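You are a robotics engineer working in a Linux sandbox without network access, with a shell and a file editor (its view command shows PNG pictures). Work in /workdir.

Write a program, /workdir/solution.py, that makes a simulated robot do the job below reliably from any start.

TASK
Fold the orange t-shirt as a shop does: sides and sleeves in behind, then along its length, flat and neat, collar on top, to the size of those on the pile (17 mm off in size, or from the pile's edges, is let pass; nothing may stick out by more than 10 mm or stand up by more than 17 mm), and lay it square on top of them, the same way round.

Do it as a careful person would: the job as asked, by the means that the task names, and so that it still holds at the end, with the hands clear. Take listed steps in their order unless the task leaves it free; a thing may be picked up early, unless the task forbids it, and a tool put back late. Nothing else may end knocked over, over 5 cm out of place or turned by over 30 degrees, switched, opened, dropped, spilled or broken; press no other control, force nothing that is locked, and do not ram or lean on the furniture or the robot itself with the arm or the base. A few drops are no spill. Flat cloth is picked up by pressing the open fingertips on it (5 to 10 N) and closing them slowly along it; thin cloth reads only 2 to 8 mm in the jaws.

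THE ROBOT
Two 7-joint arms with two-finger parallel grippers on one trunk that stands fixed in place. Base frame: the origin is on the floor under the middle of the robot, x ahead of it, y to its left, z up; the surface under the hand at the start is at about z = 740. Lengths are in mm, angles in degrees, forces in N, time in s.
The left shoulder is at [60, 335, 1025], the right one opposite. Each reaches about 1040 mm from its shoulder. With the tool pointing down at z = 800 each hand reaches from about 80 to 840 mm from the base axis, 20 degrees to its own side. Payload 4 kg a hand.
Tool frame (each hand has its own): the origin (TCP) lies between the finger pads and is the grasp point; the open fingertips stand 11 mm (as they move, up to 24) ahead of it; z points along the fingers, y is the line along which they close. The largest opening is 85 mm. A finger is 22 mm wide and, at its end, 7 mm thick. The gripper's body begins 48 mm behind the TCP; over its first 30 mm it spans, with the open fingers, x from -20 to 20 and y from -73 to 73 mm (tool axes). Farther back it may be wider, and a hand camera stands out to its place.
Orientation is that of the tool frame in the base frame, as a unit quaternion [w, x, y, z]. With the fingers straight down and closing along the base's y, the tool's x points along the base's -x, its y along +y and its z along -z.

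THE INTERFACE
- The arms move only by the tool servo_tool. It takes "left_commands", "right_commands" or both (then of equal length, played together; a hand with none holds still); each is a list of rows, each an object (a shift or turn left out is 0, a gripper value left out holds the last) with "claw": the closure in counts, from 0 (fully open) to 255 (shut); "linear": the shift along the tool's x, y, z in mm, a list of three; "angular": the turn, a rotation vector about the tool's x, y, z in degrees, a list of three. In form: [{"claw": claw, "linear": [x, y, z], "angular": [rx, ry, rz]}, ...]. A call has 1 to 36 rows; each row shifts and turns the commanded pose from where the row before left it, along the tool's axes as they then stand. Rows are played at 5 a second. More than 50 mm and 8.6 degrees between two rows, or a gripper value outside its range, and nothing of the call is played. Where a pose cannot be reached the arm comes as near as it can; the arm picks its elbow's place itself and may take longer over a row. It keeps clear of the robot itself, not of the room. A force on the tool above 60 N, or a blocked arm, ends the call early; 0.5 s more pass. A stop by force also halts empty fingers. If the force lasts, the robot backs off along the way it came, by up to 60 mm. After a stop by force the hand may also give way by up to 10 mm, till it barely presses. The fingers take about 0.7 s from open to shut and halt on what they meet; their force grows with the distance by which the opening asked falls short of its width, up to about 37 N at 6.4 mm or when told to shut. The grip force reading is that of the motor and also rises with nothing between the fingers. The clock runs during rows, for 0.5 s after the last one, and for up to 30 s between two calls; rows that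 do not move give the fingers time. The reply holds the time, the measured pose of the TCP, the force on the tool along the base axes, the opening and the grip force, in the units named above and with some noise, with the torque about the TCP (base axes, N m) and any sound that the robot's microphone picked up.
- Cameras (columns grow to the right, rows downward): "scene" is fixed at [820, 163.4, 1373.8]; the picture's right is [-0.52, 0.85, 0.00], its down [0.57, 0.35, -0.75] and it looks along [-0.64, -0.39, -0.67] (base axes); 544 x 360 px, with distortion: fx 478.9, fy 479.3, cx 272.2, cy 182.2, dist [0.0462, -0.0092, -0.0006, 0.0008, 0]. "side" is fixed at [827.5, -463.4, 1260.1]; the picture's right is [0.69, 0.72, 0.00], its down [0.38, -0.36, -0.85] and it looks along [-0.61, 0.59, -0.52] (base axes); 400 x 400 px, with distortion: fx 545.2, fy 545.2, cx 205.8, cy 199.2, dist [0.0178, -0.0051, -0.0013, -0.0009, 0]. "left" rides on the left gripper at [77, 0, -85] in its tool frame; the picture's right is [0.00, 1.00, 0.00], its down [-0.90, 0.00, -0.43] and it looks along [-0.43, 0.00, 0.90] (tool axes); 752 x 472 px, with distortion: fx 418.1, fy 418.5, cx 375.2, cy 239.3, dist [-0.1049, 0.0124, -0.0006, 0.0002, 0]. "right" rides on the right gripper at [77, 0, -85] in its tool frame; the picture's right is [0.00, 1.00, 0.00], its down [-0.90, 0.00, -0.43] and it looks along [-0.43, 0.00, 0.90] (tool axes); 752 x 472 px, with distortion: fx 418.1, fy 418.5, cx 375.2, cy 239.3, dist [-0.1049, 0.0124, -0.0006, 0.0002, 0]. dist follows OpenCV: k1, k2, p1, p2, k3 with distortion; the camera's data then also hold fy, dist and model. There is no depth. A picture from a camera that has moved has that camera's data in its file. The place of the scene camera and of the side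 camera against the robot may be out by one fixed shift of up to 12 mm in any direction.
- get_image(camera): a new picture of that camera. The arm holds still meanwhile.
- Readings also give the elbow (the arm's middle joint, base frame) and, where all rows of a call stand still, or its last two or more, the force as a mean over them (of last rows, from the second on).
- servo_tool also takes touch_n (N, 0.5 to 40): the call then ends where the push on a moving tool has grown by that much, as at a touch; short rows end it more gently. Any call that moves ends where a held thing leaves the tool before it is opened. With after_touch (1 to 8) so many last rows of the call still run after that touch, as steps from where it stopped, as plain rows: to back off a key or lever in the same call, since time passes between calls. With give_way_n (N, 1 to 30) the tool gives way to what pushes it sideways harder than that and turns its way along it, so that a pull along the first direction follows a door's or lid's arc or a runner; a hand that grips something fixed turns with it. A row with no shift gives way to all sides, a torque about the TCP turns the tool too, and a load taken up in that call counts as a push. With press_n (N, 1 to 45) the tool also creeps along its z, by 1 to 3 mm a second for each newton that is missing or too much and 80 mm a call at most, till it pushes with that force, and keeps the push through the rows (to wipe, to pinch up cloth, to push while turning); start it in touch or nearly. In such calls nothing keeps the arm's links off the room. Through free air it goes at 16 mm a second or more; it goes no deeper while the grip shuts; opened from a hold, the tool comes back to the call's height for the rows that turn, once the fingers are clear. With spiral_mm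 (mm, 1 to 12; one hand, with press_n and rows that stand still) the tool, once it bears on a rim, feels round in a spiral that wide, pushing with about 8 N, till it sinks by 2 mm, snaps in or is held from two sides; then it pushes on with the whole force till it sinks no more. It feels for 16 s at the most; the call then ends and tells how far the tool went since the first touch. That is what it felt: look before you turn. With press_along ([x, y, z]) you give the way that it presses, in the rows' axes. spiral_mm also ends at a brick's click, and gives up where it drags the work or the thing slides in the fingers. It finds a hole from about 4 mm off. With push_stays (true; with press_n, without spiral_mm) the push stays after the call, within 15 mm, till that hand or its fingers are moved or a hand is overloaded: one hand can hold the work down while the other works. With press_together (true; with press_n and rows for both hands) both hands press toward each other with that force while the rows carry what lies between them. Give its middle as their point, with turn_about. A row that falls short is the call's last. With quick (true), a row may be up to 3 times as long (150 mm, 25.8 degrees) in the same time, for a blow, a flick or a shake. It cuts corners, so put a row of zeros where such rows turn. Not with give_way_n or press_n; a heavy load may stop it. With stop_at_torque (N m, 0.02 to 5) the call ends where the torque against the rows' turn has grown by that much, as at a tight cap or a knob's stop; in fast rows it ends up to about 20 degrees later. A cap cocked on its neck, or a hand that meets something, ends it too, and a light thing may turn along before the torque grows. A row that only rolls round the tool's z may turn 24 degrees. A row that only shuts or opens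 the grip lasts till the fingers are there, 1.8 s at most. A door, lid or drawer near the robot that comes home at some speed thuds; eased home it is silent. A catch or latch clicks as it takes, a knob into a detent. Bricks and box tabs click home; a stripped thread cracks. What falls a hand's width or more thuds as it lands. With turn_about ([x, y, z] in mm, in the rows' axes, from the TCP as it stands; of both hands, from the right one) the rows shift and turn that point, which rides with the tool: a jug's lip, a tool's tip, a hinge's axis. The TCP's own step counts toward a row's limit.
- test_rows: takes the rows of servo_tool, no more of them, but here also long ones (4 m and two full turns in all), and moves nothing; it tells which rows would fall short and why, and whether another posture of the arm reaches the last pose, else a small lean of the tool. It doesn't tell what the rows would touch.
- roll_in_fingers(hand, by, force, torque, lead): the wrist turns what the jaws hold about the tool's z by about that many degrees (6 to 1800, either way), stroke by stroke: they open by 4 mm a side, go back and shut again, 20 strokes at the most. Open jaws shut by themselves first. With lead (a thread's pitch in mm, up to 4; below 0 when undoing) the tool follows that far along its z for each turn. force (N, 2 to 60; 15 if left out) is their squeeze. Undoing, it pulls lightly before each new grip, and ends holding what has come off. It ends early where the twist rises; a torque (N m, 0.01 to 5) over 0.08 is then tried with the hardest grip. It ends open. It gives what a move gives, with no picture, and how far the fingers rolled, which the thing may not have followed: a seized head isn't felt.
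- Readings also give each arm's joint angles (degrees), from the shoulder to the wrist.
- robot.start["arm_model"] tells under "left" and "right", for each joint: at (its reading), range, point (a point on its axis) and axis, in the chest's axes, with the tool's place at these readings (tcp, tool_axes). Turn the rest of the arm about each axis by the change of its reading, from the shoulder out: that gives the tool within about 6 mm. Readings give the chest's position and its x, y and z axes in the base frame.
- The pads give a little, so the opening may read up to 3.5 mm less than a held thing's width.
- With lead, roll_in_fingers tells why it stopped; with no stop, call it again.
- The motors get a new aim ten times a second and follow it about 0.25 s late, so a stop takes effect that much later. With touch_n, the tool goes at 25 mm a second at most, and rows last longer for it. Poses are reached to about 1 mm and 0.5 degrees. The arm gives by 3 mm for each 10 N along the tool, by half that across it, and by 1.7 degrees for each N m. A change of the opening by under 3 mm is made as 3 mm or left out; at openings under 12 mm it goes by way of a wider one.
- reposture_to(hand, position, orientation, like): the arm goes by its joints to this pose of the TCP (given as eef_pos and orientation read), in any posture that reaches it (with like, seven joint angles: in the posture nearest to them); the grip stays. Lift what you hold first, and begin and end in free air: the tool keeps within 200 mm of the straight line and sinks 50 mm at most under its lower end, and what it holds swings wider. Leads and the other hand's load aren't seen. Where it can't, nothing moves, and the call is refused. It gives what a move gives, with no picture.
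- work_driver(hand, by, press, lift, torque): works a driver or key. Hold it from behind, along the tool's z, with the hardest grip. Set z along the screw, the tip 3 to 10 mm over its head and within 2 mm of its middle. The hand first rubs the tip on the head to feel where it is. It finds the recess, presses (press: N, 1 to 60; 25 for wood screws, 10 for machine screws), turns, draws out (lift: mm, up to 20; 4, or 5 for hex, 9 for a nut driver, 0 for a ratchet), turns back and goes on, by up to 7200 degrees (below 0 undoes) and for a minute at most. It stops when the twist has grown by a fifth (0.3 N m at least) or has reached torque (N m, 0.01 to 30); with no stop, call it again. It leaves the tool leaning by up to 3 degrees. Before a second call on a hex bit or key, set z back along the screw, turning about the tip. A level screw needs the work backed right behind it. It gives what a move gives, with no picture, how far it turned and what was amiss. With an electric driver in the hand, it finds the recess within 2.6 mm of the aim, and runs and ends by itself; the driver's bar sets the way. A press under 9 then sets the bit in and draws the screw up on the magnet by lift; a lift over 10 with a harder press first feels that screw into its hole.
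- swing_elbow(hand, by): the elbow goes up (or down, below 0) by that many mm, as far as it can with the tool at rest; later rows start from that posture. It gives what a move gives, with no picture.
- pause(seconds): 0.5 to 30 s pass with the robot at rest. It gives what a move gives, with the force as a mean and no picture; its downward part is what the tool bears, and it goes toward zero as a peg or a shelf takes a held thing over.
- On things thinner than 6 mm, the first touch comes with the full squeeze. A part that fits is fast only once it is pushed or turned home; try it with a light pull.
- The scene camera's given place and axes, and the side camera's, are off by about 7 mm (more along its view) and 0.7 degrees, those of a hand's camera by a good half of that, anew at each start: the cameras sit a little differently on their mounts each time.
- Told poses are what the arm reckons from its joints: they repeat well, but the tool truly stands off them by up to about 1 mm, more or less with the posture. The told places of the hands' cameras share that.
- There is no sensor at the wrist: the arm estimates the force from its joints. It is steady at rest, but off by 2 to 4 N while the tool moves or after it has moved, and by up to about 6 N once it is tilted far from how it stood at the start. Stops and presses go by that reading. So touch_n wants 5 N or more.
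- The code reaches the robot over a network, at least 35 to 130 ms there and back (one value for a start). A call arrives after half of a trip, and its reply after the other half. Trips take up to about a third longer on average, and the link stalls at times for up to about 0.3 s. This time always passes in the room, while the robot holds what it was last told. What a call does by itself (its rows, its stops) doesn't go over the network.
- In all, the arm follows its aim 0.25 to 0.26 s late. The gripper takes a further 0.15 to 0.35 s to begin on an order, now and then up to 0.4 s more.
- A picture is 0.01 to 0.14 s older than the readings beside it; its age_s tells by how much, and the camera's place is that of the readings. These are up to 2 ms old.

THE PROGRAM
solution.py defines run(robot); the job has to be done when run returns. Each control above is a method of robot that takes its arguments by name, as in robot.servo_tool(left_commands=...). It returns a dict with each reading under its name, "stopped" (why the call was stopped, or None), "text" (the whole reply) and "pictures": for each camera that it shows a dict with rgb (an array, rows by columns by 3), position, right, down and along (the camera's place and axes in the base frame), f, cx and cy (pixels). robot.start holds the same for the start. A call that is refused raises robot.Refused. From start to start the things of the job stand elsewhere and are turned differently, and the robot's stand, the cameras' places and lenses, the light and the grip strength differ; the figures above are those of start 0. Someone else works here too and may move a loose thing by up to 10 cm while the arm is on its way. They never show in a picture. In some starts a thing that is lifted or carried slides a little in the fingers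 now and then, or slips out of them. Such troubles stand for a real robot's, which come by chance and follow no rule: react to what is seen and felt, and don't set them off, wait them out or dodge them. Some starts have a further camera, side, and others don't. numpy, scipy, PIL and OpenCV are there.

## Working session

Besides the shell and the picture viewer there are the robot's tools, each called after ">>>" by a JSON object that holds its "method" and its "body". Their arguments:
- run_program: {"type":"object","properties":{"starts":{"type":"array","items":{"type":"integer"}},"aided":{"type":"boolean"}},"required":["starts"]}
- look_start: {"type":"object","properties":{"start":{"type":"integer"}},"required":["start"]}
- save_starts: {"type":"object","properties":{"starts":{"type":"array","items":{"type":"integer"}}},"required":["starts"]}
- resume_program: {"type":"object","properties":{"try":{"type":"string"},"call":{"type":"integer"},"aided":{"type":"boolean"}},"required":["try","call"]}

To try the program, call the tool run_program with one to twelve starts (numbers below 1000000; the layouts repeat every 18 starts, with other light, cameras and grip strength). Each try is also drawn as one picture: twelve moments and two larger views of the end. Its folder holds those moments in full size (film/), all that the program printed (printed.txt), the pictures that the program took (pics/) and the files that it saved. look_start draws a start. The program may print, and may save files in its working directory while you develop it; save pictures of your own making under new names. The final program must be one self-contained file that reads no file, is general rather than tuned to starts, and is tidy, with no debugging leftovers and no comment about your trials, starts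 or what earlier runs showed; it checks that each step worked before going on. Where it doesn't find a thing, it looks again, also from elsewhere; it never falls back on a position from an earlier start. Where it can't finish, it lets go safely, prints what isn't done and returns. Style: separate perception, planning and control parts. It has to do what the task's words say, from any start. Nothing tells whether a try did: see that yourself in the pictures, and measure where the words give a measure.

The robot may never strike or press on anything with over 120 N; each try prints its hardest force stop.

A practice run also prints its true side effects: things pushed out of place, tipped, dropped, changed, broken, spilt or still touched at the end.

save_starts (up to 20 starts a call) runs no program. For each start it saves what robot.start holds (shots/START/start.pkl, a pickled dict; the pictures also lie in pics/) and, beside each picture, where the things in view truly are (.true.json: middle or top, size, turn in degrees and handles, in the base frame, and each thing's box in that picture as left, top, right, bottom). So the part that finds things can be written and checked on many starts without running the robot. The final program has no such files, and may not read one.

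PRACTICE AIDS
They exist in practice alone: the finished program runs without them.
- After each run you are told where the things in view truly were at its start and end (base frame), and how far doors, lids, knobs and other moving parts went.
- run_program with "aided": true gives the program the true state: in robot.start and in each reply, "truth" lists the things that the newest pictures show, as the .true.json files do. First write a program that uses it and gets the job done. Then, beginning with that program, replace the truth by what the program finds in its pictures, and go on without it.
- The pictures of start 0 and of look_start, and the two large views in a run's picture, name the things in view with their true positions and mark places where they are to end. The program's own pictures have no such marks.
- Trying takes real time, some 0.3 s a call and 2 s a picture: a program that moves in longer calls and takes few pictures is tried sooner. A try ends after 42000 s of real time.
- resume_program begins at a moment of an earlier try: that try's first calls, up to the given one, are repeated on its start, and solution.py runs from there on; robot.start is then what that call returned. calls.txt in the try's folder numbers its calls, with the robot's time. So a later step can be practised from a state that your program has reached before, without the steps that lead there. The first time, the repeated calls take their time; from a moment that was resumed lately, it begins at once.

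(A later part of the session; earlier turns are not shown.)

```bash
cd /workdir && cat src/3_planning.py src/4_control.py
```

```text
# ================================================================ planning

SIDE_BITE, SHOULDER_BITE, TOW_BITE, CARRY_BITE = 26.0, 36.0, 36.0, 36.0  # from the edge to the inner finger
CARRY_TILT = 30.0  # outward lean of the hands that carry the folded shirt
CARRY_SLACK = 12.0  # how far each of them comes in to let it sag
CARRY_RISE = 100.0
TAUT = {'left': 2.0, 'right': 6.0}  # how far they go out to lay it down; the left one keeps it in place
TOW_RADIUS = 160.0


def overreach(hand, pose):
    """How far the wrist lies beyond the arm's range (above 0) or too near to the shoulder (below 0)."""
    stretch = np.linalg.norm(pose.wrist - SHOULDER[hand])
    return float(stretch - np.clip(stretch, *REACH))


def in_reach(hand, pose):
    """The pose, leaning no more than it must for the arm to reach it."""
    for _ in range(60):
        excess = overreach(hand, pose)
        if excess == 0:
            break
        pose = replace(pose, lean=pose.lean + 0.7 * np.sign(excess) * level(SHOULDER[hand] - pose.wrist))
    return pose


def parked(hand):
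    return Pose(vector(480, SIDE[hand] * 400, 1050), 180 * SIDE[hand], width=FULLY_OPEN)


def viewpoint(hand, place, height, aside=0.0):
    """A pose from which the hand's camera looks at a place, from as nearly above it as the arm reaches."""
    above = Pose(place + vector(0.24 * height, aside, height), 180 * SIDE[hand], vector(-15, aside / 6, 0))
    for angle in range(40):
        swing = turn(np.cross(UP, level(SHOULDER[hand] - place)) * angle)
        pose = Pose.of(place + swing @ (above.tip - place), swing @ above.axes, above.yaw, FULLY_OPEN)
        if overreach(hand, pose) <= 0:
            break
    return in_reach(hand, pose)


def survey_stages(sweep):
    """Viewpoints of both hands that cover the table from three directions; each sweep stands elsewhere."""
    shift = vector(0, (0, 90, -90)[sweep % 3], 0)
    stages = [{'left': Pose(vector(380, 200, 1180), 0), 'right': Pose(vector(380, -280, 1180), 0)},
              {'left': Pose(vector(470, 200, 1150), 90, vector(0, 15, 0)),
               'right': Pose(vector(470, -300, 1150), -90, vector(0, -15, 0))},
              {'left': Pose(vector(620, 170, 1160), 180, vector(-15, 0, 0)),
               'right': Pose(vector(620, -230, 1160), -180, vector(-15, 0, 0))}]
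    return [{hand: pose.moved(shift, width=FULLY_OPEN) for hand, pose in stage.items()} for stage in stages]


@dataclass
class Grip:
    """A pinch at an edge of the cloth: the inner finger presses on the cloth and stays there, while the outer
    one starts beyond the edge, which lies toward `out`, and closes on it."""
    spot: Pose
    out: np.ndarray
    opening: float

    def jaws(self, width):
        return self.spot.moved(self.spot.across(self.out) * width / 2, width=width)

    def hovering(self, height):
        return self.jaws(self.opening).moved(-self.spot.axes[:, 2] * height)

    def closing(self, steps):
        return [self.jaws(width) for width in np.linspace(self.opening, 0, steps + 1)]

    def deeper(self):
        return Grip(self.spot.moved(-self.out * 5), self.out, self.opening + 8)


def tips_set_back(width):
    """How far the fingertips stand behind their shut place at this opening: they swing on links."""
    return 53 * (1 - np.sqrt(1 - ((width / 2 - 5) / 57) ** 2))


def scoop(pressed, grip, floor, steps=13):
    """Closes on a thick stack from the pose in which the inner finger presses on it. The hand tips outward as
    the jaws close, so that the outer finger stays on the floor and takes the lowest layer too."""
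    across = pressed.across(grip.out)
    spot = pressed.tip - across * grip.opening / 2 - pressed.axes[:, 2] * tips_set_back(grip.opening)
    thickness = max(spot[2] - FINGER_WIDTH / 2 * abs(pressed.axes[2, 0]) - floor, 4.0)
    widths = [grip.opening, *np.linspace(grip.opening, 0, steps + 1), 0, 0]
    path = []
    for width, ordered in zip(widths, widths[1:]):  # the jaws are ordered a row early, as they start late
        tilt = np.arcsin(min(thickness / (width + FINGER_THICKNESS), 0.3)) + np.arcsin(across[2])
        pose = pressed.tipped(grip.out, np.degrees(tilt))
        tip = spot + pose.across(grip.out) * width / 2 + pose.axes[:, 2] * tips_set_back(width)
        path.append(replace(pose, tip=tip, width=ordered))
    return [pressed, pressed.toward(path[0], 0.5), *path]


def arc(hand, start, travel, rise, end_z, rows, fullness):
    """Lifts a pinched edge over and down again; the wrist leads toward the end."""
    way, path = level(travel), []
    for time in np.linspace(0, 1, rows + 1)[1:]:
        part = 0.35 * (1 - np.cos(np.pi * time)) + 0.3 * time
        z = start.tip[2] + rise * max(np.sin(np.pi * part), 0) ** fullness + (end_z - start.tip[2]) * part
        lean = start.lean + way * 22 * max(0, (part - 0.4) / 0.6)
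        path.append(in_reach(hand, start.moved(travel * part, lean=lean).at_height(z)))
    return path


def rest_of_fold(starts, paths, holding, part, take_back):
    """What is left of a fold's arcs after a slip at this part of them; an empty hand goes along higher up.
    Going back, the hands keep to the dropped corner's side while they are high, so that it is drawn out flat."""
    aside = level(sum(starts[hand].tip * (-1 if holds else 1) for hand, holds in holding.items())) * (sum(holding.values()) == 1)
    rest = {}
    for hand, path in paths.items():
        row = int(np.clip(round(part * len(path)), 1, len(path) - 1))
        if take_back:
            path = [path[row], *path[:row][::-1], starts[hand].at_height(TABLE + 12)]
            path[1:] = [pose.moved(aside * min(0.7 * (pose.tip[2] - TABLE - 12), 90)) for pose in path[1:]]
        else:
            path = path[row - 1:]
        rest[hand] = [in_reach(hand, pose if holding[hand] else pose.moved(UP * 40)) for pose in path]
    return rest


def slip_off(hand, pose, way, width):
    """Opens the jaws and draws them off the edge that they held, onward and up."""
    steps = [(0, 1), (0, 2), (0, 3), (10, 6), (24, 16), (36, 45), (36, 90)]
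    return [in_reach(hand, pose.moved(way * on + UP * up, width=width)) for on, up in steps]


def folding_place(shirt, pile):
    """Where the shirt is drawn to for folding: square to the robot, within reach of both hands, clear of the pile."""
    hem = min(shirt.frame.at(0, side * shirt.half[0, 1])[0] for side in (1, -1))
    pile_side = max(pile.frame.at(u, v)[1] for u, v in pile.outline)
    return Frame(vector(max(hem, 290), max(0, pile_side + 185)), 0.0)


def side_fold_line(shirt, side, width):
    """Where a side is to be folded (at the hem, at the collar). The strip tapers a little, so that the hem
    will lie hidden; the second fold makes up for the first one's error."""
    halves = vector(width / 2 - 8, width / 2 + 1)
    return 2 * halves - shirt.folds[-side] if -side in shirt.folds else halves


def side_grips(shirt, side):
    """Grips at the hem corner and the cuff of one side, as far as these still lie open."""
    frame, grips = shirt.frame, {}
    at_cuff, at_hem = HANDS[::side]
    for hand, u in ((at_hem, 25.0), (at_cuff, shirt.half[CUFF_TOP, 0] - 14)):
        edge = extent(shirt.pattern, 1, u)[1]
        if side not in shirt.folds or shirt.along(shirt.folds[side], u) > edge - 10:
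            spot = Pose(frame.at(u, side * (edge - SIDE_BITE), TABLE + 2), frame.yaw + 180 * SIDE[hand], frame.v * side)
            grips[hand] = Grip(spot, frame.v * side, SIDE_BITE + 14)
    return grips


def drag_paths(poses, frame, goal):
    """Slides the shirt, held at these poses, from one frame to another."""
    return {hand: [Pose(step.at(*frame.local(pose.tip), TABLE + 10), step.yaw + 180 * SIDE[hand])
                   for step in frame.glide(goal, 25)] for hand, pose in poses.items()}


def side_fold_paths(poses, shirt, side, fold, dragged):
    """Arcs that mirror the held spots in the fold line. The hem gives a little in the pinch, more so after
    a drag, and is taken further for that; the sleeve, which drapes, less far."""
    paths = {}
    for hand, pose in poses.items():
        u, v = shirt.frame.local(pose.tip)
        at_hem = u < shirt.length / 2
        allowance = (19 if dragged else 8) if at_hem else -9
        travel = 2 * (extent(shirt.pattern, 1, u)[1] - SIDE_BITE - 4 - shirt.along(fold, u)) + allowance
        paths[hand] = arc(hand, replace(pose, lean=np.zeros(3)), -shirt.frame.v * side * travel, 0.37 * travel,
                          TABLE + (16 if at_hem else 20), 12, 0.55)
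    return paths


def shoulder_grips(shirt):
    """Grips on both shoulders of the strip, through the sleeves that are folded onto them."""
    frame, grips = shirt.frame, {}
    for hand, side in SIDE.items():
        v = side * (shirt.folds[side][1] - 20)
        place = frame.at(extent(shirt.pattern, 0, v)[1] - SHOULDER_BITE, v, TABLE + 4)
        grip = Grip(Pose(place, frame.yaw + 270 * side, frame.v * side * 6).tipped(frame.u, 3.5), frame.u, SHOULDER_BITE + 20)
        for _ in range(25):
            if overreach(hand, grip.hovering(30)) > 9:
                grip.spot = grip.spot.tipped(frame.v * side, 1)
        grips[hand] = grip
    return grips


def length_fold_paths(poses, shirt, length):
    """Arcs that lay the collar end over the hem so that the fold lies `length` from the collar."""
    loop = 13.0  # what the fold's round and the pinch take up
    held_at = extent(shirt.pattern, 0, np.mean([fold[1] for fold in shirt.folds.values()]) - 20)[1] - SHOULDER_BITE
    travel = 2 * (held_at - (shirt.length - length - 4) + loop) + 9
    return {hand: arc(hand, pose, -shirt.midline.u * travel, 0.4 * travel, TABLE + 24, 20, 0.8) for hand, pose in poses.items()}


def tow_grip(pack):
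    """The left hand's grip on the middle of the fold."""
    frame = pack.frame
    place = frame.at(extent(pack.outline, 0, 0)[0] + TOW_BITE, 0, TABLE + 8)
    return Grip(Pose(place, tow_heading(pack) + 90, -frame.u * 7), -frame.u, TOW_BITE + 14)


def tow_heading(pack):
    """Which way the fold points: 0 straight away from the robot, 180 toward it."""
    return wrap(pack.frame.yaw + 90) + 90


def tow_path(start, ahead):
    """Tows the folded shirt by its fold, out and round to the left, till its collar points away from the robot."""
    tip = start.at_height(TABLE + 18).tip
    pull = max(0.0, (405 + TOW_RADIUS - (tip - heading(ahead) * TOW_RADIUS)[0]) * heading(ahead)[0])
    path = [Pose(tip + heading(ahead) * way, start.yaw) for way in np.linspace(0, pull, int(pull / 25) + 3)[1:]]
    pivot = path[-1].tip - heading(ahead) * TOW_RADIUS + vector(0, 10, 0)
    for angle in np.linspace(ahead, 180, int(abs(180 - ahead) / 7.5) + 2)[1:]:
        path.append(Pose(pivot + heading(angle) * TOW_RADIUS + heading(angle - 90) * 10, start.yaw + angle - ahead))
    path += [path[-1].moved(vector(-way, 0, 0)) for way in (10, 20)]
    return [in_reach('left', pose) for pose in path]


def side_pose(hand, frame, u, v, z, pitch, tilt):
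    """A hand at its own side of the folded shirt, leaning toward the fold by `pitch` and outward by `tilt`,
    or by the nearest tilt that the arm can reach."""
    upright = Pose(frame.at(u, v, z), frame.yaw + 180 * SIDE[hand], -frame.u * pitch)
    poses = []
    for angle in sorted([tilt, *range(-10, 57)], key=lambda angle: abs(angle - tilt)):
        poses.append(upright.tipped(frame.v * SIDE[hand], angle))
        if overreach(hand, poses[-1]) == 0:
            break
    return min(poses, key=lambda pose: abs(overreach(hand, pose)))


def least_pitch(hand, frame, places):
    """The least lean toward the fold with which a hand reaches all these places (u, distance from the middle, z)."""
    for pitch in range(0, 50, 2):
        if all(overreach(hand, side_pose(hand, frame, u, SIDE[hand] * v, z, pitch, CARRY_TILT)) == 0 for u, v, z in places):
            break
    return pitch


def lowest(pose):
    """The height of the fingers' lowest corner."""
    spans = vector(FINGER_WIDTH / 2, (pose.width or 0) / 2 + FINGER_THICKNESS)
    return float(pose.tip[2] - spans @ np.abs(pose.axes[2, :2]))


def carry_pitch(hand, goal, floor, inner):
    return least_pitch(hand, goal, [(0, inner - CARRY_SLACK, floor + CARRY_RISE), (0, inner, floor + 10)])


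def landing_place(pile, floor):
    """Where to lay the shirt so that it ends square on the pile. Laying and smoothing will work it toward the
    collar, and the hand that has to lean less will sweep it to its own side."""
    inner = pile.width / 2 - CARRY_BITE
    left, right = (side_pose(hand, pile.frame, 0, side * inner, floor + 12, carry_pitch(hand, pile.frame, floor, inner), CARRY_TILT)
                   for hand, side in SIDE.items())
    return pile.frame.shifted(-6, 0.3 * (np.linalg.norm(left.lean) - np.linalg.norm(right.lean)))


def carry_grips(pack, goal, floor, bite):
    """Grips on the middle of both side edges, pitched so that the arms can take them to the goal."""
    grips, pitches = {}, {}
    for hand, side in SIDE.items():
        pitch = pitches[hand] = carry_pitch(hand, goal, floor, pack.width / 2 - bite)
        edge = extent(pack.outline, 1, -4)[side > 0]
        spot = side_pose(hand, pack.frame, pitch / 5 - 4, edge - side * bite, TABLE + 9 + 0.18 * pitch, pitch, 5)
        grips[hand] = Grip(spot, pack.frame.v * side, bite + 14)
    return grips, pitches


@dataclass
class Sling:
    """The folded shirt as it hangs between the hands: each hand's spot (u, v) on it and its pitch."""
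    spots: dict
    pitches: dict

    def pose(self, hand, frame, z, spread, tilt=CARRY_TILT):
        u, v = self.spots[hand]
        return side_pose(hand, frame, u, v + SIDE[hand] * spread, z, self.pitches[hand], tilt)

    def hanging(self, frame, floor, height, tilt=CARRY_TILT):
        """The hands at a height over the floor; the higher they are, the more they let the shirt sag."""
        slack = CARRY_SLACK * np.clip((height - 10) / 45, 0, 1)
        return {hand: self.pose(hand, frame, floor + height, -slack, tilt) for hand in HANDS}

    def laying(self, frame, floor, height):
        """Lowers the shirt from a height and draws it taut. The collar droops and lands first: the hands go
        toward it before that, and back before the rest lands, so that it is drawn out flat."""
        stages = [self.hanging(frame.shifted(np.interp(step, [52, 76, CARRY_RISE], [0, 13, 0]), 0), floor, step)
                  for step in np.linspace(height, 20, int(height / 9) + 1)[1:]]
        return stages + [{hand: self.pose(hand, frame, floor + 12, TAUT[hand]) for hand in HANDS}]

    def draping(self, hand, frame):
        """With one hand left, lets the hanging edge down on the table and draws the rest over from there."""
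        steps = [(-126, 220), (-126, 165), (-86, 130), (-46, 90), (-16, 50), (0, 25), (TAUT[hand], 12)]
        return [self.pose(hand, frame, TABLE + height, spread) for spread, height in steps]

    def letting_go(self, hand, frame, floor):
        """Opens the jaws without pushing the cloth in, and sweeps the pinched edge out flat."""
        steps = [(TAUT[hand], 12, 14)] * 3 + [(10, 13, 18), (18, 14, 23), (28, 15, 23), (38, 15, 23), (50, 16, 23), (62, 30, 40), (62, 70, 40)]
        path = [replace(self.pose(hand, frame, floor + height, spread), width=width) for spread, height, width in steps]
        return [pose.moved(UP * max(0, floor + 1 - lowest(pose))) for pose in path]


def smoothing_poses(frame, floor, u, v, height):
    """Shut fingertips over both sides of the folded shirt, their lowest corners at a height over the floor."""
    poses = {}
    for hand, side in SIDE.items():
        pitch = least_pitch(hand, frame, [(u, v, floor + 60), (u, v, floor + 10)])
        pose = replace(side_pose(hand, frame, u, side * v, floor + height + 5, pitch, CARRY_TILT), width=0)
        poses[hand] = pose.moved(UP * (floor + height - lowest(pose)))
    return poses


def stroke(pressed, way):
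    """Draws pressed fingertips a little way along the cloth and lifts them off. The more the hand leans, the
    further the press has pushed the cloth in, and the further it is drawn."""
    way = way * np.linalg.norm(pressed.lean) / CARRY_TILT
    return [pressed.moved(way * on + UP * up) for on, up in ((0, 0), (2.5, 0), (5, 0), (8, 0), (8, 5), (8, 15), (8, 42))]


# ================================================================ control

ROWS_PER_CALL = 12  # the controller may break long calls off


class Setback(Exception):
    """A step went wrong in a way that a new look and a new try may mend."""


class Slipped(Setback):
    """The cloth left a hand after this part (0 to 1) of a path."""

    def __init__(self, part):
        super().__init__('the cloth slipped out of a hand')
        self.part = part


class Failure(Exception):
    """The job cannot be finished."""


def rows_along(path):
    """The rows of servo_tool that lead from a path's first pose through the others."""
    rows = []
    for start, end in zip(path, path[1:]):
        back = start.axes.T
        row = {'linear': (back @ (end.tcp - start.tcp)).tolist(),
               'angular': Rotation.from_matrix(back @ end.axes).as_rotvec(degrees=True).tolist()}
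        if end.width is not None:
            row['claw'] = float(np.clip(255 * (1 - end.width / FULLY_OPEN), 0, 255))
        rows.append(row)
    return rows


def in_steps(starts, goals, step):
    """Stages from the starts to the goals, none longer than a step or turning by more than a row may."""
    count = 1
    for hand, goal in goals.items():
        start = starts[hand]
        angle = max(np.hypot(goal.yaw - start.yaw, np.linalg.norm(goal.lean - start.lean)),
                    np.degrees(Rotation.from_matrix(start.axes.T @ goal.axes).magnitude()))
        count = max(count, int(np.ceil(np.linalg.norm(goal.tip - start.tip) / step)), int(np.ceil(angle / 8)))
    return [{hand: starts[hand].toward(goal, k / count) for hand, goal in goals.items()} for k in range(1, count + 1)]


class Arms:
    """Moves the hands through stages, each a dict of poses by hand."""

    def __init__(self, robot):
        self.robot, self.reply = robot, robot.start
        self.sunk = dict.fromkeys(HANDS, 0.0)  # how far a press has left the aim ahead of the hand
        self.yaw = dict.fromkeys(HANDS, 0.0)
        for hand in HANDS:
            forearm = bearing(self.pose(hand).wrist - self.reply[hand + '_elbow'])
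            self.yaw[hand] = forearm + SIDE[hand] * (180 - self.joints(hand)[6])

    def joints(self, hand):
        return self.reply[hand + '_joint angles']

    def width(self, hand):
        return self.reply[hand + '_width']

    def holds(self, hand):
        return 0.8 < self.width(hand) < 13

    def pose(self, hand):
        w, x, y, z = self.reply[hand + '_orientation']
        axes = Rotation.from_quat([x, y, z, w]).as_matrix()
        return Pose.of(self.reply[hand + '_eef_pos'] + axes[:, 2] * TIP, axes, self.yaw[hand])

    def poses(self, hands):
        return {hand: self.pose(hand) for hand in hands}

    def aim(self, hand):
        pose = self.pose(hand)
        return pose.moved(pose.axes[:, 2] * self.sunk[hand])

    def picture(self, hand):
        return self.robot.get_image(camera=hand)['pictures'][hand]

    def call(self, control, **arguments):
        """Tells whether a call went through. A refused one may have moved the arms, so they are read anew."""
        try:
            self.reply = control(**arguments)
            return True
        except self.robot.Refused as refusal:
            print(f'Setback: {refusal}.')
            self.reply = self.robot.pause(seconds=0.5)
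            return False

    def play(self, paths, **options):
        """One call. The paths count from wherever the hands are aimed, so a press is kept through them."""
        commands = {hand + '_commands': rows_along(path) for hand, path in paths.items()}
        if self.call(self.robot.servo_tool, **commands, **options):
            for hand, path in paths.items():
                self.yaw[hand] += path[-1].yaw - path[0].yaw
                if 'press_n' in options:
                    self.sunk[hand] = 0.45 * options['press_n']

    def press(self, hands, force, rows=5, **options):
        self.play({hand: [pose] * (rows + 1) for hand, pose in self.poses(hands).items()}, press_n=force, **options)

    def feel(self, hand, depth):
        """Lowers a hand till it touches something. Gives the height of that, or None."""
        self.play({hand: [self.pose(hand).moved(-UP * way) for way in np.arange(0, depth, 3.0)]}, touch_n=7)
        return lowest(self.pose(hand)) if self.reply['stopped'] else None

    def go(self, *stages, step=45.0):
        """Takes the hands through the stages; where a row falls short, it goes on from there."""
        steps = [self.poses({hand for stage in stages for hand in stage})]
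        for stage in filter(None, stages):
            steps += in_steps(steps[-1], {**steps[-1], **stage}, step)
        done, stalls = 0, 0
        while done < len(steps) - 1:
            batch = (in_steps(self.poses(steps[0]), steps[done + 1], 45.0) + steps[done + 2:])[:ROWS_PER_CALL]
            self.play({hand: [self.aim(hand)] + [stage[hand] for stage in batch] for hand in steps[0]})
            self.sunk.update(dict.fromkeys(steps[0], 0.0))
            misses = [max(np.linalg.norm(self.pose(hand).tip - pose.tip) for hand, pose in stage.items()) for stage in steps]
            end = next((k for k, stage in enumerate(steps) if stage is batch[-1]), done + 1)
            short = self.reply['stopped'] or misses[end] > 12
            done = done + int(np.argmin(misses[done:end + 1])) if short else end
            self.yaw.update({hand: pose.yaw for hand, pose in steps[done].items()})
            if 'left the tool' in (self.reply['stopped'] or ''):
                raise Slipped(done / (len(steps) - 1))
            stalls += bool(short)
            if stalls > 2 or self.reply['stopped']:
                raise Setback('an arm did not get where it was sent')

    def follow(self, paths):
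        self.go(*(dict(zip(paths, poses)) for poses in zip(*paths.values())))

    def rise(self, z=CLEAR):
        self.go({hand: in_reach(hand, pose.at_height(z)) for hand, pose in self.poses(HANDS).items() if pose.tip[2] < z - 10})

    def swing_elbows(self, swing, leeway):
        """Parks each arm whose elbow is not swung outward by about this angle, by its joints and with that swing."""
        for hand, side in SIDE.items():
            joints, pose = self.joints(hand), parked(hand)
            if abs(joints[2] + swing) > leeway or joints[1] < 5:
                way = bearing(pose.wrist - SHOULDER[hand])
                x, y, z, w = Rotation.from_matrix(pose.axes).as_quat()
                like = [-side * way - 0.6 * swing, 25, -swing, 80, 0, 75, 180 - side * (pose.yaw - way)]
                if self.call(self.robot.reposture_to, hand=hand, position=pose.tcp.tolist(), orientation=[w, x, y, z], like=like):
                    self.yaw[hand], self.sunk[hand] = pose.yaw, 0.0

    def approach(self, grips):
        """Brings the hands in high, each from its own side, and down to just over the grips."""
        self.go({hand: in_reach(hand, grip.hovering(0).moved(vector(0, 40 * SIDE[hand], 150))) for hand, grip in grips.items()},
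                {hand: grip.hovering(50) for hand, grip in grips.items()})

    def pinch(self, grips, force, clearance, tries=3):
        """Pinches the cloth with the pressed fingertips; a hand that comes up empty bites deeper."""
        for _ in range(tries):
            self.go({hand: grip.hovering(clearance) for hand, grip in grips.items()}, step=25)
            steps = round(max(grip.opening for grip in grips.values()) / 6)
            closings = {hand: grip.closing(steps) for hand, grip in grips.items()}
            self.play({hand: [replace(path[0], width=None)] * 6 + path[1:] + [replace(path[-1], width=None)] * 2
                       for hand, path in closings.items()}, press_n=force)
            grips = {hand: grip.deeper() for hand, grip in grips.items() if not self.holds(hand)}
            if not grips:
                return
            self.go({hand: self.pose(hand).moved(UP * 25, width=grip.opening) for hand, grip in grips.items()},
                    {hand: grip.hovering(30) for hand, grip in grips.items()}, step=12)
        raise Setback('a pinch stayed empty')

    def pinch_stack(self, grips, force, floor):
        self.go({hand: grip.hovering(14) for hand, grip in grips.items()}, step=25)
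        self.press(grips, force, rows=10)
        paths = {hand: scoop(pose, grips[hand], floor) for hand, pose in self.poses(grips).items()}
        self.play({hand: path[:ROWS_PER_CALL - 2] for hand, path in paths.items()})
        self.play({hand: path[ROWS_PER_CALL - 3:] for hand, path in paths.items()})
        if not all(map(self.holds, grips)):
            raise Setback('a pinch stayed empty')

    def let_go(self, ways, width):
        self.follow({hand: slip_off(hand, self.pose(hand), way, width) for hand, way in ways.items()})
```

View /workdir/runs/018_start69/film.png

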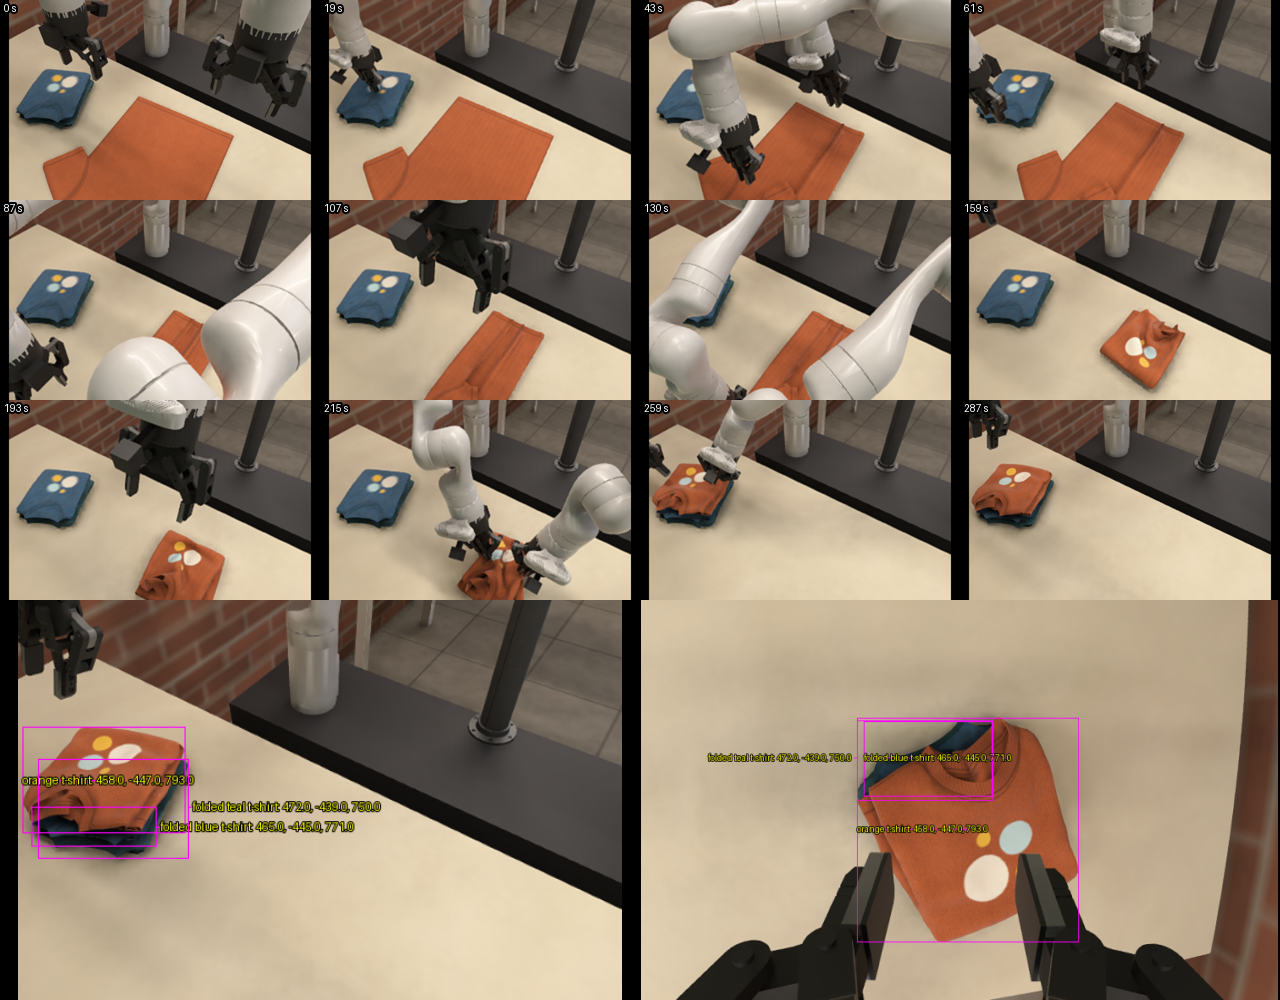

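```bash
cd /workdir && ls runs/018_start69/pics | grep png | tr '\n' ' '; sed -n 40,75p runs/018_start69/calls.txt | cut -c1-200; cat dev/mont.py; cat dev/tail.py
```

```text
000_left.png 000_right.png 000_scene.png 000_side.png 002_left.png 003_right.png 006_left.png 007_right.png 009_left.png 010_right.png 013_right.png 019_right.png 025_right.png 026_left.png 038_left.png 045_left.png 046_right.png 057_left.png 061_left.png 062_right.png 072_right.png 075_right.png 076_scene.png 077_side.png 079_left.png 083_left.png 084_right.png 102_right.png 103_scene.png 104_side.png 108_left.png 121_right.png 122_scene.png 123_side.png 125_right.png 129_left.png 130_right.png 137_left.png 138_right.png 141_left.png 142_right.png 155_right.png 156_scene.png 157_side.png 175_right.png 176_scene.png 177_side.png 179_right.png 181_right.png 183_right.png 40 74.3 s servo_tool
41 75.3 s servo_tool
42 79.7 s reposture_to
43 83.4 s servo_tool
44 83.5 s get_image
45 87.5 s servo_tool
46 89.5 s servo_tool
47 89.6 s get_image
48 89.7 s get_image
49 91.5 s servo_tool
50 95.3 s servo_tool
51 96.8 s servo_tool
52 99.2 s servo_tool
53 101.6 s servo_tool
54 102.6 s servo_tool
55 105.6 s servo_tool
56 105.8 s get_image
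57 107.4 s servo_tool
58 107.5 s get_image
59 107.6 s get_image
60 107.7 s get_image
61 111.1 s servo_tool
62 111.2 s get_image
63 115.3 s servo_tool
64 117.2 s servo_tool
65 117.3 s get_image
66 117.5 s get_image
67 118.5 s servo_tool
68 122.3 s servo_tool
69 124.9 s servo_tool
70 126.1 s servo_tool
71 130.3 s servo_tool
72 134.1 s servo_tool
73 136.3 s servo_tool
74 138.3 s servo_tool
75 139.3 s servo_tool
import sys, cv2, numpy as np
def mont(files, cols, out, w=600):
    ims=[]; h=int(w*472/752)
    for f in files:
        im=cv2.imread(f) if isinstance(f,str) else f
        if im is None: im=np.zeros((100,100,3),np.uint8)
        s=min(w/im.shape[1],h/im.shape[0])
        im=cv2.resize(im,None,fx=s,fy=s,interpolation=cv2.INTER_AREA)[:h,:w]
        if isinstance(f,str): cv2.putText(im,f.split('/')[-1][:-4],(3,14),0,0.45,(0,255,255),1)
        ims.append(im)
    rows=(len(ims)+cols-1)//cols
    M=np.zeros((rows*h,cols*w,3),np.uint8)
    for k,i in enumerate(ims):
        r,c=divmod(k,cols);M[r*h:r*h+i.shape[0],c*w:c*w+i.shape[1]]=i
    cv2.imwrite(out,M)
if __name__=='__main__':
    mont(sys.argv[4:],int(sys.argv[2]),sys.argv[1],int(sys.argv[3]))


# ---------------- development wrapper
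import sys, time, builtins
np.set_printoptions(precision=1, suppress=True, linewidth=160)
def log(*a):
    with open('log.txt', 'a') as f: builtins.print(*a, file=f)
class Spy:
    def __init__(s, robot): s.r, s.start, s.Refused, s.n, s.t0, s.job, s.truth = robot, robot.start, robot.Refused, 0, time.time(), None, None
    def tag(s):
        f = sys._getframe(); low = None
        while f:
            me = f.f_locals.get('self')
            if isinstance(me, Arms) and f.f_code.co_name in ('pinch', 'pinch_stack', 'let_go', 'approach', 'rise', 'swing_elbows'): low = f.f_code.co_name
            if isinstance(me, Job) and not f.f_code.co_name.startswith('<'): s.job = me; return low or f.f_code.co_name
            f = f.f_back
    def note(s, r, kind=''):
        s.n += 1; t = s.tag()
        log('[%d] %s t=%.1f real=%.0f %s stop=%s' % (s.n, t, r['t'], time.time() - s.t0, kind, r['stopped']))
        for h in HANDS:
            w, x, y, z = r[h + '_orientation']; ax = Rotation.from_quat([x, y, z, w]).as_matrix(); p = Pose.of(r[h + '_eef_pos'] + ax[:, 2] * TIP, ax, 150 * SIDE[h])
            log('     ', h, p.tip, 'yaw %.0f' % p.yaw, 'lean', p.lean[:2], 'F', r[h + '_force'], 'w', r[h + '_width'], 'g', r[h + '_grasp_force'], np.round(r[h + '_joint angles']).astype(int).tolist())
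        for line in r['text'].split('\n'):
            if line and not line.startswith(('t:', 'left_', 'right_', 'chest', 'left joints', 'right joints')): log('      TEXT', line[:300])
        if r['stopped']: print('STOP', s.n, t, r['stopped'][:70])
        return r
    def servo_tool(s, **k): return s.note(s.r.servo_tool(**k), 'rows=%d%s' % (len(k.get('left_commands') or k.get('right_commands')), ' press' if 'press_n' in k else ''))
    def reposture_to(s, **k): return s.note(s.r.reposture_to(**k))
    def pause(s, **k): return s.note(s.r.pause(**k))
    def get_image(s, camera):
        r = s.r.get_image(camera=camera); s.n += 1; log('[%d] pic %s' % (s.n, camera))
        for t in r.get('truth') or []:
            if 'orange' in t['name']:
                s.truth = t; log('      TRUTH top', t['top_z'], 'mid', t['centre'], 'neck', t['neck'], 'own', np.array(t['own_corners']).astype(int).tolist(), 'corners', np.array(t['corners']).astype(int).tolist())
        return r
    def extra(s):
        for c in ('scene', 'side'):
            if c in s.start['pictures']: s.get_image(c)
def watch(owner, name, after):
    old = getattr(owner, name) if owner else globals()[name]
    def new(*a, **k):
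        out = old(*a, **k); after(out, *a); return out
    setattr(owner, name, new) if owner else globals().__setitem__(name, new)
def say(*a): print(*a); log(*a)
def top(j):
    t = j.arms.robot.truth
    return 'top %d' % (t['top_z'] - (782 if t['centre'][2] > 780 else 740)) if t else ''
watch(None, 'survey_shirt', lambda o, *a: log('SURVEY', o and (o[0].frame, o[1], o[2])))
for _n in ('share_in_place', 'share_astray', 'share_left_lying'): watch(None, _n, lambda o, *a, n=_n: (log(n, '%.2f' % o), SHARES.append('%s%.2f' % (n[6], o))))
SHARES = []
watch(Job, 'see_shirt', lambda o, j, *a: say('FOLDS', j.shirt.frame.origin, '%.1f' % j.shirt.frame.yaw, *j.shirt.folds.keys(), *j.shirt.folds.values()))
watch(Job, 'see_pile', lambda o, j, *a: log('PILE', j.pile.frame, j.pile.length, j.pile.width, j.pile_top))
def _pack(o, j, *a):
    p = j.pack; log('PACK', p.frame, p.length, p.width); j.arms.robot.extra()
    on = len(a) > 1
    print('PACK', j.pile.frame.local(p.frame.origin) if on else p.frame.origin, '%.1f  %.0f x %.0f' % (wrap(p.frame.yaw - j.pile.frame.yaw * on), p.length, p.width), top(j))
watch(Job, 'see_pack', _pack)
watch(None, 'height_map', lambda o, *a: say('MAP med %d max %d at' % (np.median(o[1]), o[1].max()), o[0][o[1].argmax()]))
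PILES = [(442,-524),(451,-435),(385,-452),(403,-472),(408,-445),(484,-319),(435,-431),(357,-230),(425,-360),(493,-341),(570,-417),(503,-468),(410,-430),(537,-482),(414,-329),(465,-445),(545,-359),(437,-347)]
def layout(j): return int(np.linalg.norm(np.array(PILES) - j.pile.frame.origin, axis=1).argmin())
_run = run
def run(robot):
    try: _run(Spy(robot))
    finally: print(*SHARES)
```

```bash
cd /workdir && cat src/1_geometry.py | head -220; head -c 3000 runs/018_start69/log.txt
```

```text
"""Folds the orange t-shirt as a shop does and lays it square on the pile of folded ones.

The shirt lies back up. Both hands fold its sides in and lay the collar end over the hem. One hand tows the
folded shirt round till it points as the pile does. Both carry it by its side edges, lay it on the pile and
smooth it. Only the hand cameras are used. Lengths are in mm, angles in degrees, forces in N.
"""
from dataclasses import dataclass, field, replace

import cv2
import numpy as np
from scipy.optimize import least_squares
from scipy.spatial.transform import Rotation

HANDS = ('left', 'right')
SIDE = {'left': 1, 'right': -1}
SHOULDER = {'left': np.array([60.0, 335.0, 1025.0]), 'right': np.array([60.0, -335.0, 1025.0])}
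UP = np.array([0.0, 0.0, 1.0])
TOOL_DOWN = np.diag([-1.0, 1.0, -1.0])
TABLE = 740.0
CLEAR = TABLE + 190     # a height at which the hands pass over everything that they handle
TIP = 24.0              # shut fingertips, ahead of the TCP
WRIST = 309.5           # wrist joint, behind the TCP
REACH = (272.0, 717.0)  # from shoulder to wrist
FINGER_WIDTH, FINGER_THICKNESS, FULLY_OPEN = 22.0, 7.0, 85.0


# ================================================================ geometry

def vector(*parts):
    return np.array(parts, float)


def turn(rotation_vector):
    return Rotation.from_rotvec(np.asarray(rotation_vector, float), degrees=True).as_matrix()


def heading(yaw):
    return vector(np.cos(np.radians(yaw)), np.sin(np.radians(yaw)), 0)


def bearing(way):
    return float(np.degrees(np.arctan2(way[1], way[0])))


def level(way):
    """The unit vector along the level part of a way."""
    return vector(way[0], way[1], 0) / max(np.hypot(way[0], way[1]), 1e-9)


def wrap(angle):
    return (angle + 180.0) % 360.0 - 180.0


@dataclass
class Frame:
    """A place and a direction on the table: u runs toward the collar, v to the left of that."""
    origin: np.ndarray
    yaw: float

    @property
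    def u(self):
        return heading(self.yaw)

    @property
    def v(self):
        return heading(self.yaw + 90)

    def at(self, u, v, z=0.0):
        return vector(self.origin[0], self.origin[1], z) + self.u * u + self.v * v

    def local(self, points):
        return (np.asarray(points)[..., :2] - self.origin) @ np.array([self.u[:2], self.v[:2]]).T

    def shifted(self, u, v):
        return Frame(self.at(u, v)[:2], self.yaw)

    def glide(self, goal, step):
        """Frames that lead to the goal, starting and ending slowly."""
        swing = wrap(goal.yaw - self.yaw)
        count = int((np.linalg.norm(goal.origin - self.origin) + 4 * abs(swing)) / step) + 2
        parts = (1 - np.cos(np.linspace(0, np.pi, count + 1)[1:])) / 2
        return [Frame(self.origin + (goal.origin - self.origin) * part, self.yaw + swing * part) for part in parts]


@dataclass
class Pose:
    """A hand's pose: its shut fingertips' place, its yaw (not wrapped, as the wrist cannot turn for ever),
    the wrist's lean (a level vector, in degrees) and the jaws' opening (None keeps it)."""
    tip: np.ndarray
    yaw: float
    lean: np.ndarray = field(default_factory=lambda: np.zeros(3))
    width: float = None

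    @classmethod
    def of(cls, tip, axes, near_yaw, width=None):
        lean = level(-axes[:, 2]) * np.degrees(np.arccos(np.clip(-axes[2, 2], -1, 1)))
        yaw = bearing((turn(np.cross(UP, lean)).T @ axes @ TOOL_DOWN)[:, 0])
        return cls(tip, near_yaw + wrap(yaw - near_yaw), lean, width)

    @property
    def axes(self):
        return turn(np.cross(UP, self.lean)) @ turn(UP * self.yaw) @ TOOL_DOWN

    @property
    def tcp(self):
        return self.tip - self.axes[:, 2] * TIP

    @property
    def wrist(self):
        return self.tip - self.axes[:, 2] * (TIP + WRIST)

    def across(self, way):
        """The jaws' closing line, pointing to the given side."""
        line = self.axes[:, 1]
        return line * np.sign(line @ way)

    def moved(self, shift, **changes):
        return replace(self, tip=self.tip + shift, **changes)

    def at_height(self, z):
        return self.moved(UP * (z - self.tip[2]))

    def tipped(self, way, angle):
        """The pose with the wrist swung that way about the fingertips."""
        return Pose.of(self.tip, turn(np.cross(UP, way) * angle) @ self.axes, self.yaw, self.width)

    def toward(self, other, part):
        return Pose(self.tip + (other.tip - self.tip) * part, self.yaw + (other.yaw - self.yaw) * part,
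                    self.lean + (other.lean - self.lean) * part, other.width)


def gap_to(polygon, points):
    """Signed distances of points from a closed polygon's edges (above 0 outside)."""
    edge = np.roll(polygon, -1, 0) - polygon
    offset = points[:, None] - polygon
    part = np.clip((offset * edge).sum(2) / np.maximum((edge * edge).sum(1), 1e-9), 0, 1)
    distance = np.linalg.norm(offset - part[..., None] * edge, axis=2).min(1)
    straddles = (offset[..., 1] < 0) != (offset[..., 1] < edge[:, 1])
    crossing = offset[..., 0] < edge[:, 0] * offset[..., 1] / np.where(edge[:, 1] == 0, 1e-9, edge[:, 1])
    return np.where((straddles & crossing).sum(1) % 2 == 1, -distance, distance)


def extent(polygon, axis, at):
    """How far a polygon reaches along one axis (least, most) where the other coordinate is `at`."""
    start, end, other = polygon, np.roll(polygon, -1, 0), 1 - axis
    crosses = (start[:, other] < at) != (end[:, other] < at)
    start, end = start[crosses], end[crosses]
    part = (at - start[:, other]) / (end[:, other] - start[:, other])
    hits = start[:, axis] + (end[:, axis] - start[:, axis]) * part
    return float(hits.min()), float(hits.max())


def clipped(polygon, beyond):
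    """The part of a polygon on one side of a line, given how far each corner lies beyond that line."""
    kept = []
    for start, end, first, second in zip(polygon, np.roll(polygon, -1, 0), beyond, np.roll(beyond, -1)):
        if first <= 0:
            kept.append(start)
        if first * second < 0:
            kept.append(start + (end - start) * first / (first - second))
    return np.array(kept)


[1] survey t=1.8 real=2 rows=6 stop=None
      left [ 380.2  200.7 1180.3] yaw 0 lean [-0.2  0.1] F [2.2, -1.1, -0.5] w 85.2 g 0.1 [1, 6, -25, 71, 3, 103, 155]
      right [ 380.7 -280.1 1180.6] yaw 0 lean [-0.3 -0.1] F [0.7, 1.1, -0.3] w 85.2 g 0.1 [-54, 12, -79, 74, 12, 104, 158]
[2] pic left
      TRUTH top 748.0 mid [518.0, -46.0, 742.0] neck [720.0, -27.0, 742.0] own [[304, -234, 742], [272, 97, 742], [608, 216, 743], [657, -286, 743]] corners [[272, 97, 742], [304, -234, 742], [657, -286, 743], [608, 216, 743]]
[3] pic right
      TRUTH top 748.0 mid [518.0, -46.0, 742.0] neck [720.0, -27.0, 742.0] own [[304, -234, 742], [272, 97, 742], [608, 216, 743], [657, -286, 743]] corners [[272, 97, 742], [304, -234, 742], [657, -286, 743], [608, 216, 743]]
[4] survey t=5.0 real=9 rows=12 stop=None
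      left [ 470.4  198.6 1149.2] yaw 90 lean [ 0.6 14.7] F [1.9, -0.5, 1.0] w 85.2 g 0.0 [-2, 15, -11, 68, -12, 95, 80]
      right [ 469.8 -300.6 1149.1] yaw -90 lean [  0.3 -15.1] F [-0.2, 0.3, 1.9] w 85.2 g 0.0 [-40, 20, -51, 68, 1, 97, 81]
[5] pic left
      TRUTH top 748.0 mid [518.0, -46.0, 742.0] neck [720.0, -27.0, 742.0] own [[304, -234, 742], [272, 97, 742], [608, 216, 743], [657, -286, 743]] corners [[272, 97, 742], [304, -234, 742], [657, -286, 743], [608, 216, 743]]
[6] pic right
      TRUTH top 748.0 mid [518.0, -46.0, 742.0] neck [720.0, -27.0, 742.0] own [[304, -234, 742], [272, 97, 742], [608, 216, 743], [657, -286, 743]] corners [[272, 97, 742], [304, -234, 742], [657, -286, 743], [608, 216, 743]]
[7] survey t=8.3 real=16 rows=12 stop=None
      left [ 619.8  169.8 1160.5] yaw 180 lean [-15.3  -0. ] F [1.0, -1.6, -0.4] w 85.2 g 0.0 [22, 28, 6, 47, 1, 91, -16]
      right [ 619.1 -228.7 1158.8] yaw -180 lean [-14.9   0.3] F [-0.2, 1.9, 0.3] w 85.2 g 0.0 [-1, 27, -27, 50, 18, 91, -19]
[8] pic left
      TRUTH top 748.0 mid [518.0, -46.0, 742.0] neck [720.0, -27.0, 742.0] own [[304, -234, 742], [272, 97, 742], [608, 216, 743], [657, -286, 743]] corners [[272, 97, 742], [304, -234, 742], [657, -286, 743], [608, 216, 743]]
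[9] pic right
      TRUTH top 748.0 mid [518.0, -46.0, 742.0] neck [720.0, -27.0, 742.0] own [[304, -234, 742], [272, 97, 742], [608, 216, 743], [657, -286, 743]] corners [[272, 97, 742], [304, -234, 742], [657, -286, 743], [608, 216, 743]]
SURVEY (Frame(origin=array([288.1, -67.7]), yaw=np.float64(5.3754131746495615)), {'left': array([ -0.1,   2.4, -10.7,  -0.4,  -0.6,   0.1]), 'right': array([ 0.3, -2.8,  1.2, -0. ,  0.2, -0.2])}, 0.41060244367771065)
[10] look t=11.8 real=24 rows=7 stop=None
      left [ 480.5  400.2 1050. ] yaw 180 lean [-0.1  0. ] F [1.1, -0.5, 0.3] w 85.2 g 0.0 [-2, 16, 10, 83, -3, 82, 12]
      right [ 559.9 -420.5 1080.4] yaw -180 lean [-15.2  -0.1] F [0.1, 1.6, 1.7] w 85.2 g 0.1 [-31, 17, -25, 80, 5, 70, 6]
[11] pic right
      TRUTH top 748.0 mid [518.0, -46.0, 742.0] neck [720.0, -27.0, 742.0] own [[304, -234, 742], [272, 97, 742], [608, 216, 743], [657, -286, 743]] corners [[272, 97, 742], [304,
```

```bash
cd /workdir && P=runs/018_start69/pics; python3 dev/mont.py view/a.png 3 600 $P/057_left.png $P/061_left.png $P/062_right.png $P/072_right.png $P/075_right.png $P/079_left.png $P/083_left.png $P/084_right.png $P/102_right.png; grep -n -A3 -E '^\[(4[6-9]|5[0-5]|6[5-9]|7[0-5])\]' runs/018_start69/log.txt | grep -v TRUTH | cut -c1-170 | grep -v '^--' | sed 's/^[0-9]*[-:]//' | head -90
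```

```text
[46] approach t=89.5 real=503 rows=3 stop=None
      left [718.8  68.6 792.3] yaw 271 lean [3.7 6. ] F [3.3, -2.6, -0.4] w 56.4 g 0.0 [18, 73, -1, 21, -6, 87, -109]
      right [718.1 -78.2 793. ] yaw -269 lean [ 3.6 -6. ] F [-0.4, -0.9, 0.7] w 56.0 g 0.0 [18, 72, 5, 24, -11, 86, -105]
[47] pic left
[48] pic right
share_in_place 1.00
[49] pinch t=91.5 real=524 rows=2 stop=None
      left [717.4  65.4 752.2] yaw 271 lean [3.5 6.2] F [3.4, -0.8, 0.0] w 56.4 g 0.0 [18, 75, -1, 25, -6, 82, -109]
      right [713.4 -75.9 750.7] yaw -269 lean [ 3.7 -5.9] F [1.2, -0.1, 1.2] w 56.0 g 0.1 [19, 73, 5, 29, -11, 80, -104]
[50] pinch t=95.3 real=611 rows=16 press stop=None
      left [691.5  62.6 744.5] yaw 271 lean [2.9 6.4] F [4.6, -1.3, 8.5] w 6.4 g 5.3 [19, 68, -1, 41, -6, 71, -109]
      right [687.3 -73.4 743.9] yaw -269 lean [ 3.2 -6.1] F [3.4, 0.5, 8.2] w 7.2 g 3.8 [20, 67, 4, 43, -11, 71, -104]
[51] lay_over t=96.8 real=643 rows=12 stop=stopped in row 4 (right hand): the held thing left the tool; the commanded pose is now the measured one
      left [647.2  62.7 807.9] yaw 271 lean [3.3 6.2] F [1.9, -1.3, 0.9] w 3.6 g 36.9 [20, 58, -1, 53, -6, 70, -110]
      right [643.3 -75.8 808.9] yaw -269 lean [ 3.6 -6. ] F [-0.2, -0.1, 0.0] w 0.0 g 15.9 [22, 56, 4, 55, -11, 70, -104]
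      TEXT stopped in row 4 (right hand): the held thing left the tool; the commanded pose is now the measured one
[52] lay_over t=99.2 real=711 rows=8 stop=None
      left [691.7  62.8 752.1] yaw 271 lean [2.8 6.4] F [0.3, -1.9, 2.1] w 3.6 g 36.9 [19, 68, 0, 41, -7, 72, -109]
      right [687.  -73.5 792.1] yaw -269 lean [ 3.1 -6. ] F [1.7, 0.3, 1.4] w 0.0 g 15.9 [20, 64, 5, 41, -12, 76, -104]
[53] let_go t=101.6 real=750 rows=7 stop=None
      left [726.9  63.  842.5] yaw 271 lean [-1.1  7.7] F [1.7, -1.3, 2.4] w 19.6 g 0.1 [19, 66, 0, 29, -7, 82, -109]
      right [723.2 -72.8 882. ] yaw -269 lean [-1.4 -7.6] F [0.3, -0.4, 1.4] w 20.0 g 0.0 [19, 63, 6, 28, -12, 86, -105]
[54] rise t=102.6 real=753 rows=2 stop=None
      left [727.4  64.  929.1] yaw 271 lean [-5.2  9.1] F [1.8, 0.4, -1.0] w 19.6 g 0.0 [18, 58, 0, 29, -8, 84, -109]
      right [723.  -73.3 929.5] yaw -269 lean [-4.2 -8.5] F [0.5, 1.5, -1.0] w 20.0 g 0.1 [19, 58, 6, 30, -12, 86, -105]
[55] look t=105.6 real=759 rows=12 stop=None
      left [ 479.3  399.2 1050.4] yaw 180 lean [-0.  -0.1] F [1.5, -1.3, -0.3] w 85.2 g 0.1 [-22, 17, -16, 82, 5, 82, 5]
      right [ 476.2  -11.7 1081.9] yaw -180 lean [-15.2  -0. ] F [1.0, 1.7, -0.1] w 85.2 g 0.0 [39, 20, -8, 73, 14, 77, -48]
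[56] pic right
[65] pic left
[66] pic right
share_in_place 0.78
[67] pinch t=118.5 real=799 rows=2 stop=None
      left [721.5  65.3 752.5] yaw 273 lean [3.3 6.2] F [3.4, -0.4, 0.5] w 56.4 g 0.0 [17, 76, -6, 23, -1, 82, -111]
      right [717.8 -65.9 751.7] yaw -268 lean [ 3.8 -5.4] F [0.0, 0.4, 0.4] w 56.4 g 0.1 [21, 76, 11, 23, -17, 84, -104]
[68] pinch t=122.3 real=888 rows=16 press stop=None
      left [696.   62.6 744.8] yaw 272 lean [3.  6.4] F [3.3, 0.4, 7.6] w 1.2 g 34.2 [18, 70, -6, 38, -1, 73, -112]
      right [691.9 -64.5 741.8] yaw -268 lean [ 3.3 -5.8] F [1.1, -0.1, 7.5] w 0.0 g 24.0 [22, 69, 11, 39, -17, 74, -101]
[69] pinch t=124.9 real=936 rows=6 stop=None
      left [696.   62.6 744.6] yaw 272 lean [3.  6.5] F [2.9, 0.8, 8.6] w 1.2 g 33.6 [18, 70, -6, 38, -1, 73, -112]
      right [715.6 -66.5 767.3] yaw -268 lean [ 3.8 -5.7] F [1.8, 1.2, 1.3] w 64.4 g 0.0 [21, 74, 11, 24, -17, 84, -103]
[70] pinch t=126.1 real=960 rows=1 stop=None
      left [696.1  62.6 744.7] yaw 272 lean [2.9 6.5] F [2.8, 0.8, 8.6] w 1.2 g 33.1 [18, 70, -6, 38, -1, 73, -112]
      right [717.2 -65.8 752.6] yaw -268 lean [ 3.9 -6. ] F [1.5, 0.5, 0.9] w 64.4 g 0.0 [20, 75, 11, 24, -18, 84, -103]
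[71] pinch t=130.3 real=1068 rows=18 press stop=None
      left [696.1  62.6 744.6] yaw 272 lean [2.9 6.5] F [3.5, -0.9, 8.4] w 1.2 g 33.4 [18, 70, -6, 38, -1, 73, -112]
      right [686.8 -63.3 742.3] yaw -268 lean [ 3.7 -6.3] F [3.2, 0.6, 8.2] w 1.6 g 37.1 [23, 69, 10, 41, -18, 73, -102]
[72] lay_over t=134.1 real=1160 rows=12 stop=None
      left [439.1  53.4 903.8] yaw 272 lean [-5.3  6.2] F [3.2, -0.2, 1.0] w 1.2 g 33.9 [29, 23, -7, 101, 1, 48, -129]
      right [430.2 -73.9 902.6] yaw -268 lean [-4.6 -6.4] F [0.7, 1.9, 0.8] w 1.6 g 36.8 [42, 21, 12, 105, -10, 48, -112]
[73] lay_over t=136.3 real=1241 rows=8 stop=None
      left [296.   49.8 763. ] yaw 272 lean [-19.3   5.4] F [1.3, -2.2, 1.1] w 1.2 g 33.7 [84, 33, 28, 138, 14, -3, -168]
      right [286.1 -78.  764.2] yaw -269 lean [-16.8  -4. ] F [1.8, 1.9, 2.0] w 1.6 g 36.7 [78, 30, 24, 141, -3, -1, -144]
[74] let_go t=138.3 real=1306 rows=7 stop=None
      left [259.4  48.1 853.1] yaw 272 lean [-19.1   5.5] F [1.5, -1.7, -0.8] w 20.0 g 0.1 [112, 18, 52, 136, 1, 19, -156]
      right [249.  -78.2 854.6] yaw -268 lean [-16.3  -3.9] F [1.2, 1.6, -0.6] w 19.6 g 0.0 [111, 14, 52, 138, 3, 22, -152]
[75] rise t=139.3 real=1312 rows=2 stop=None
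      left [259.2  48.1 929.7] yaw 272 lean [-19.1   5.6] F [1.8, -1.4, 0.7] w 20.0 g 0.0 [130, 4, 64, 128, 19, 39, -172]
      right [249.9 -77.9 929.6] yaw -268 lean [-16.5  -3.7] F [1.1, 1.4, 0.0] w 19.6 g 0.0 [128, -2, 61, 130, 22, 43, -170]
[76] swing_elbows t=149.0 real=1328  stop=None
```

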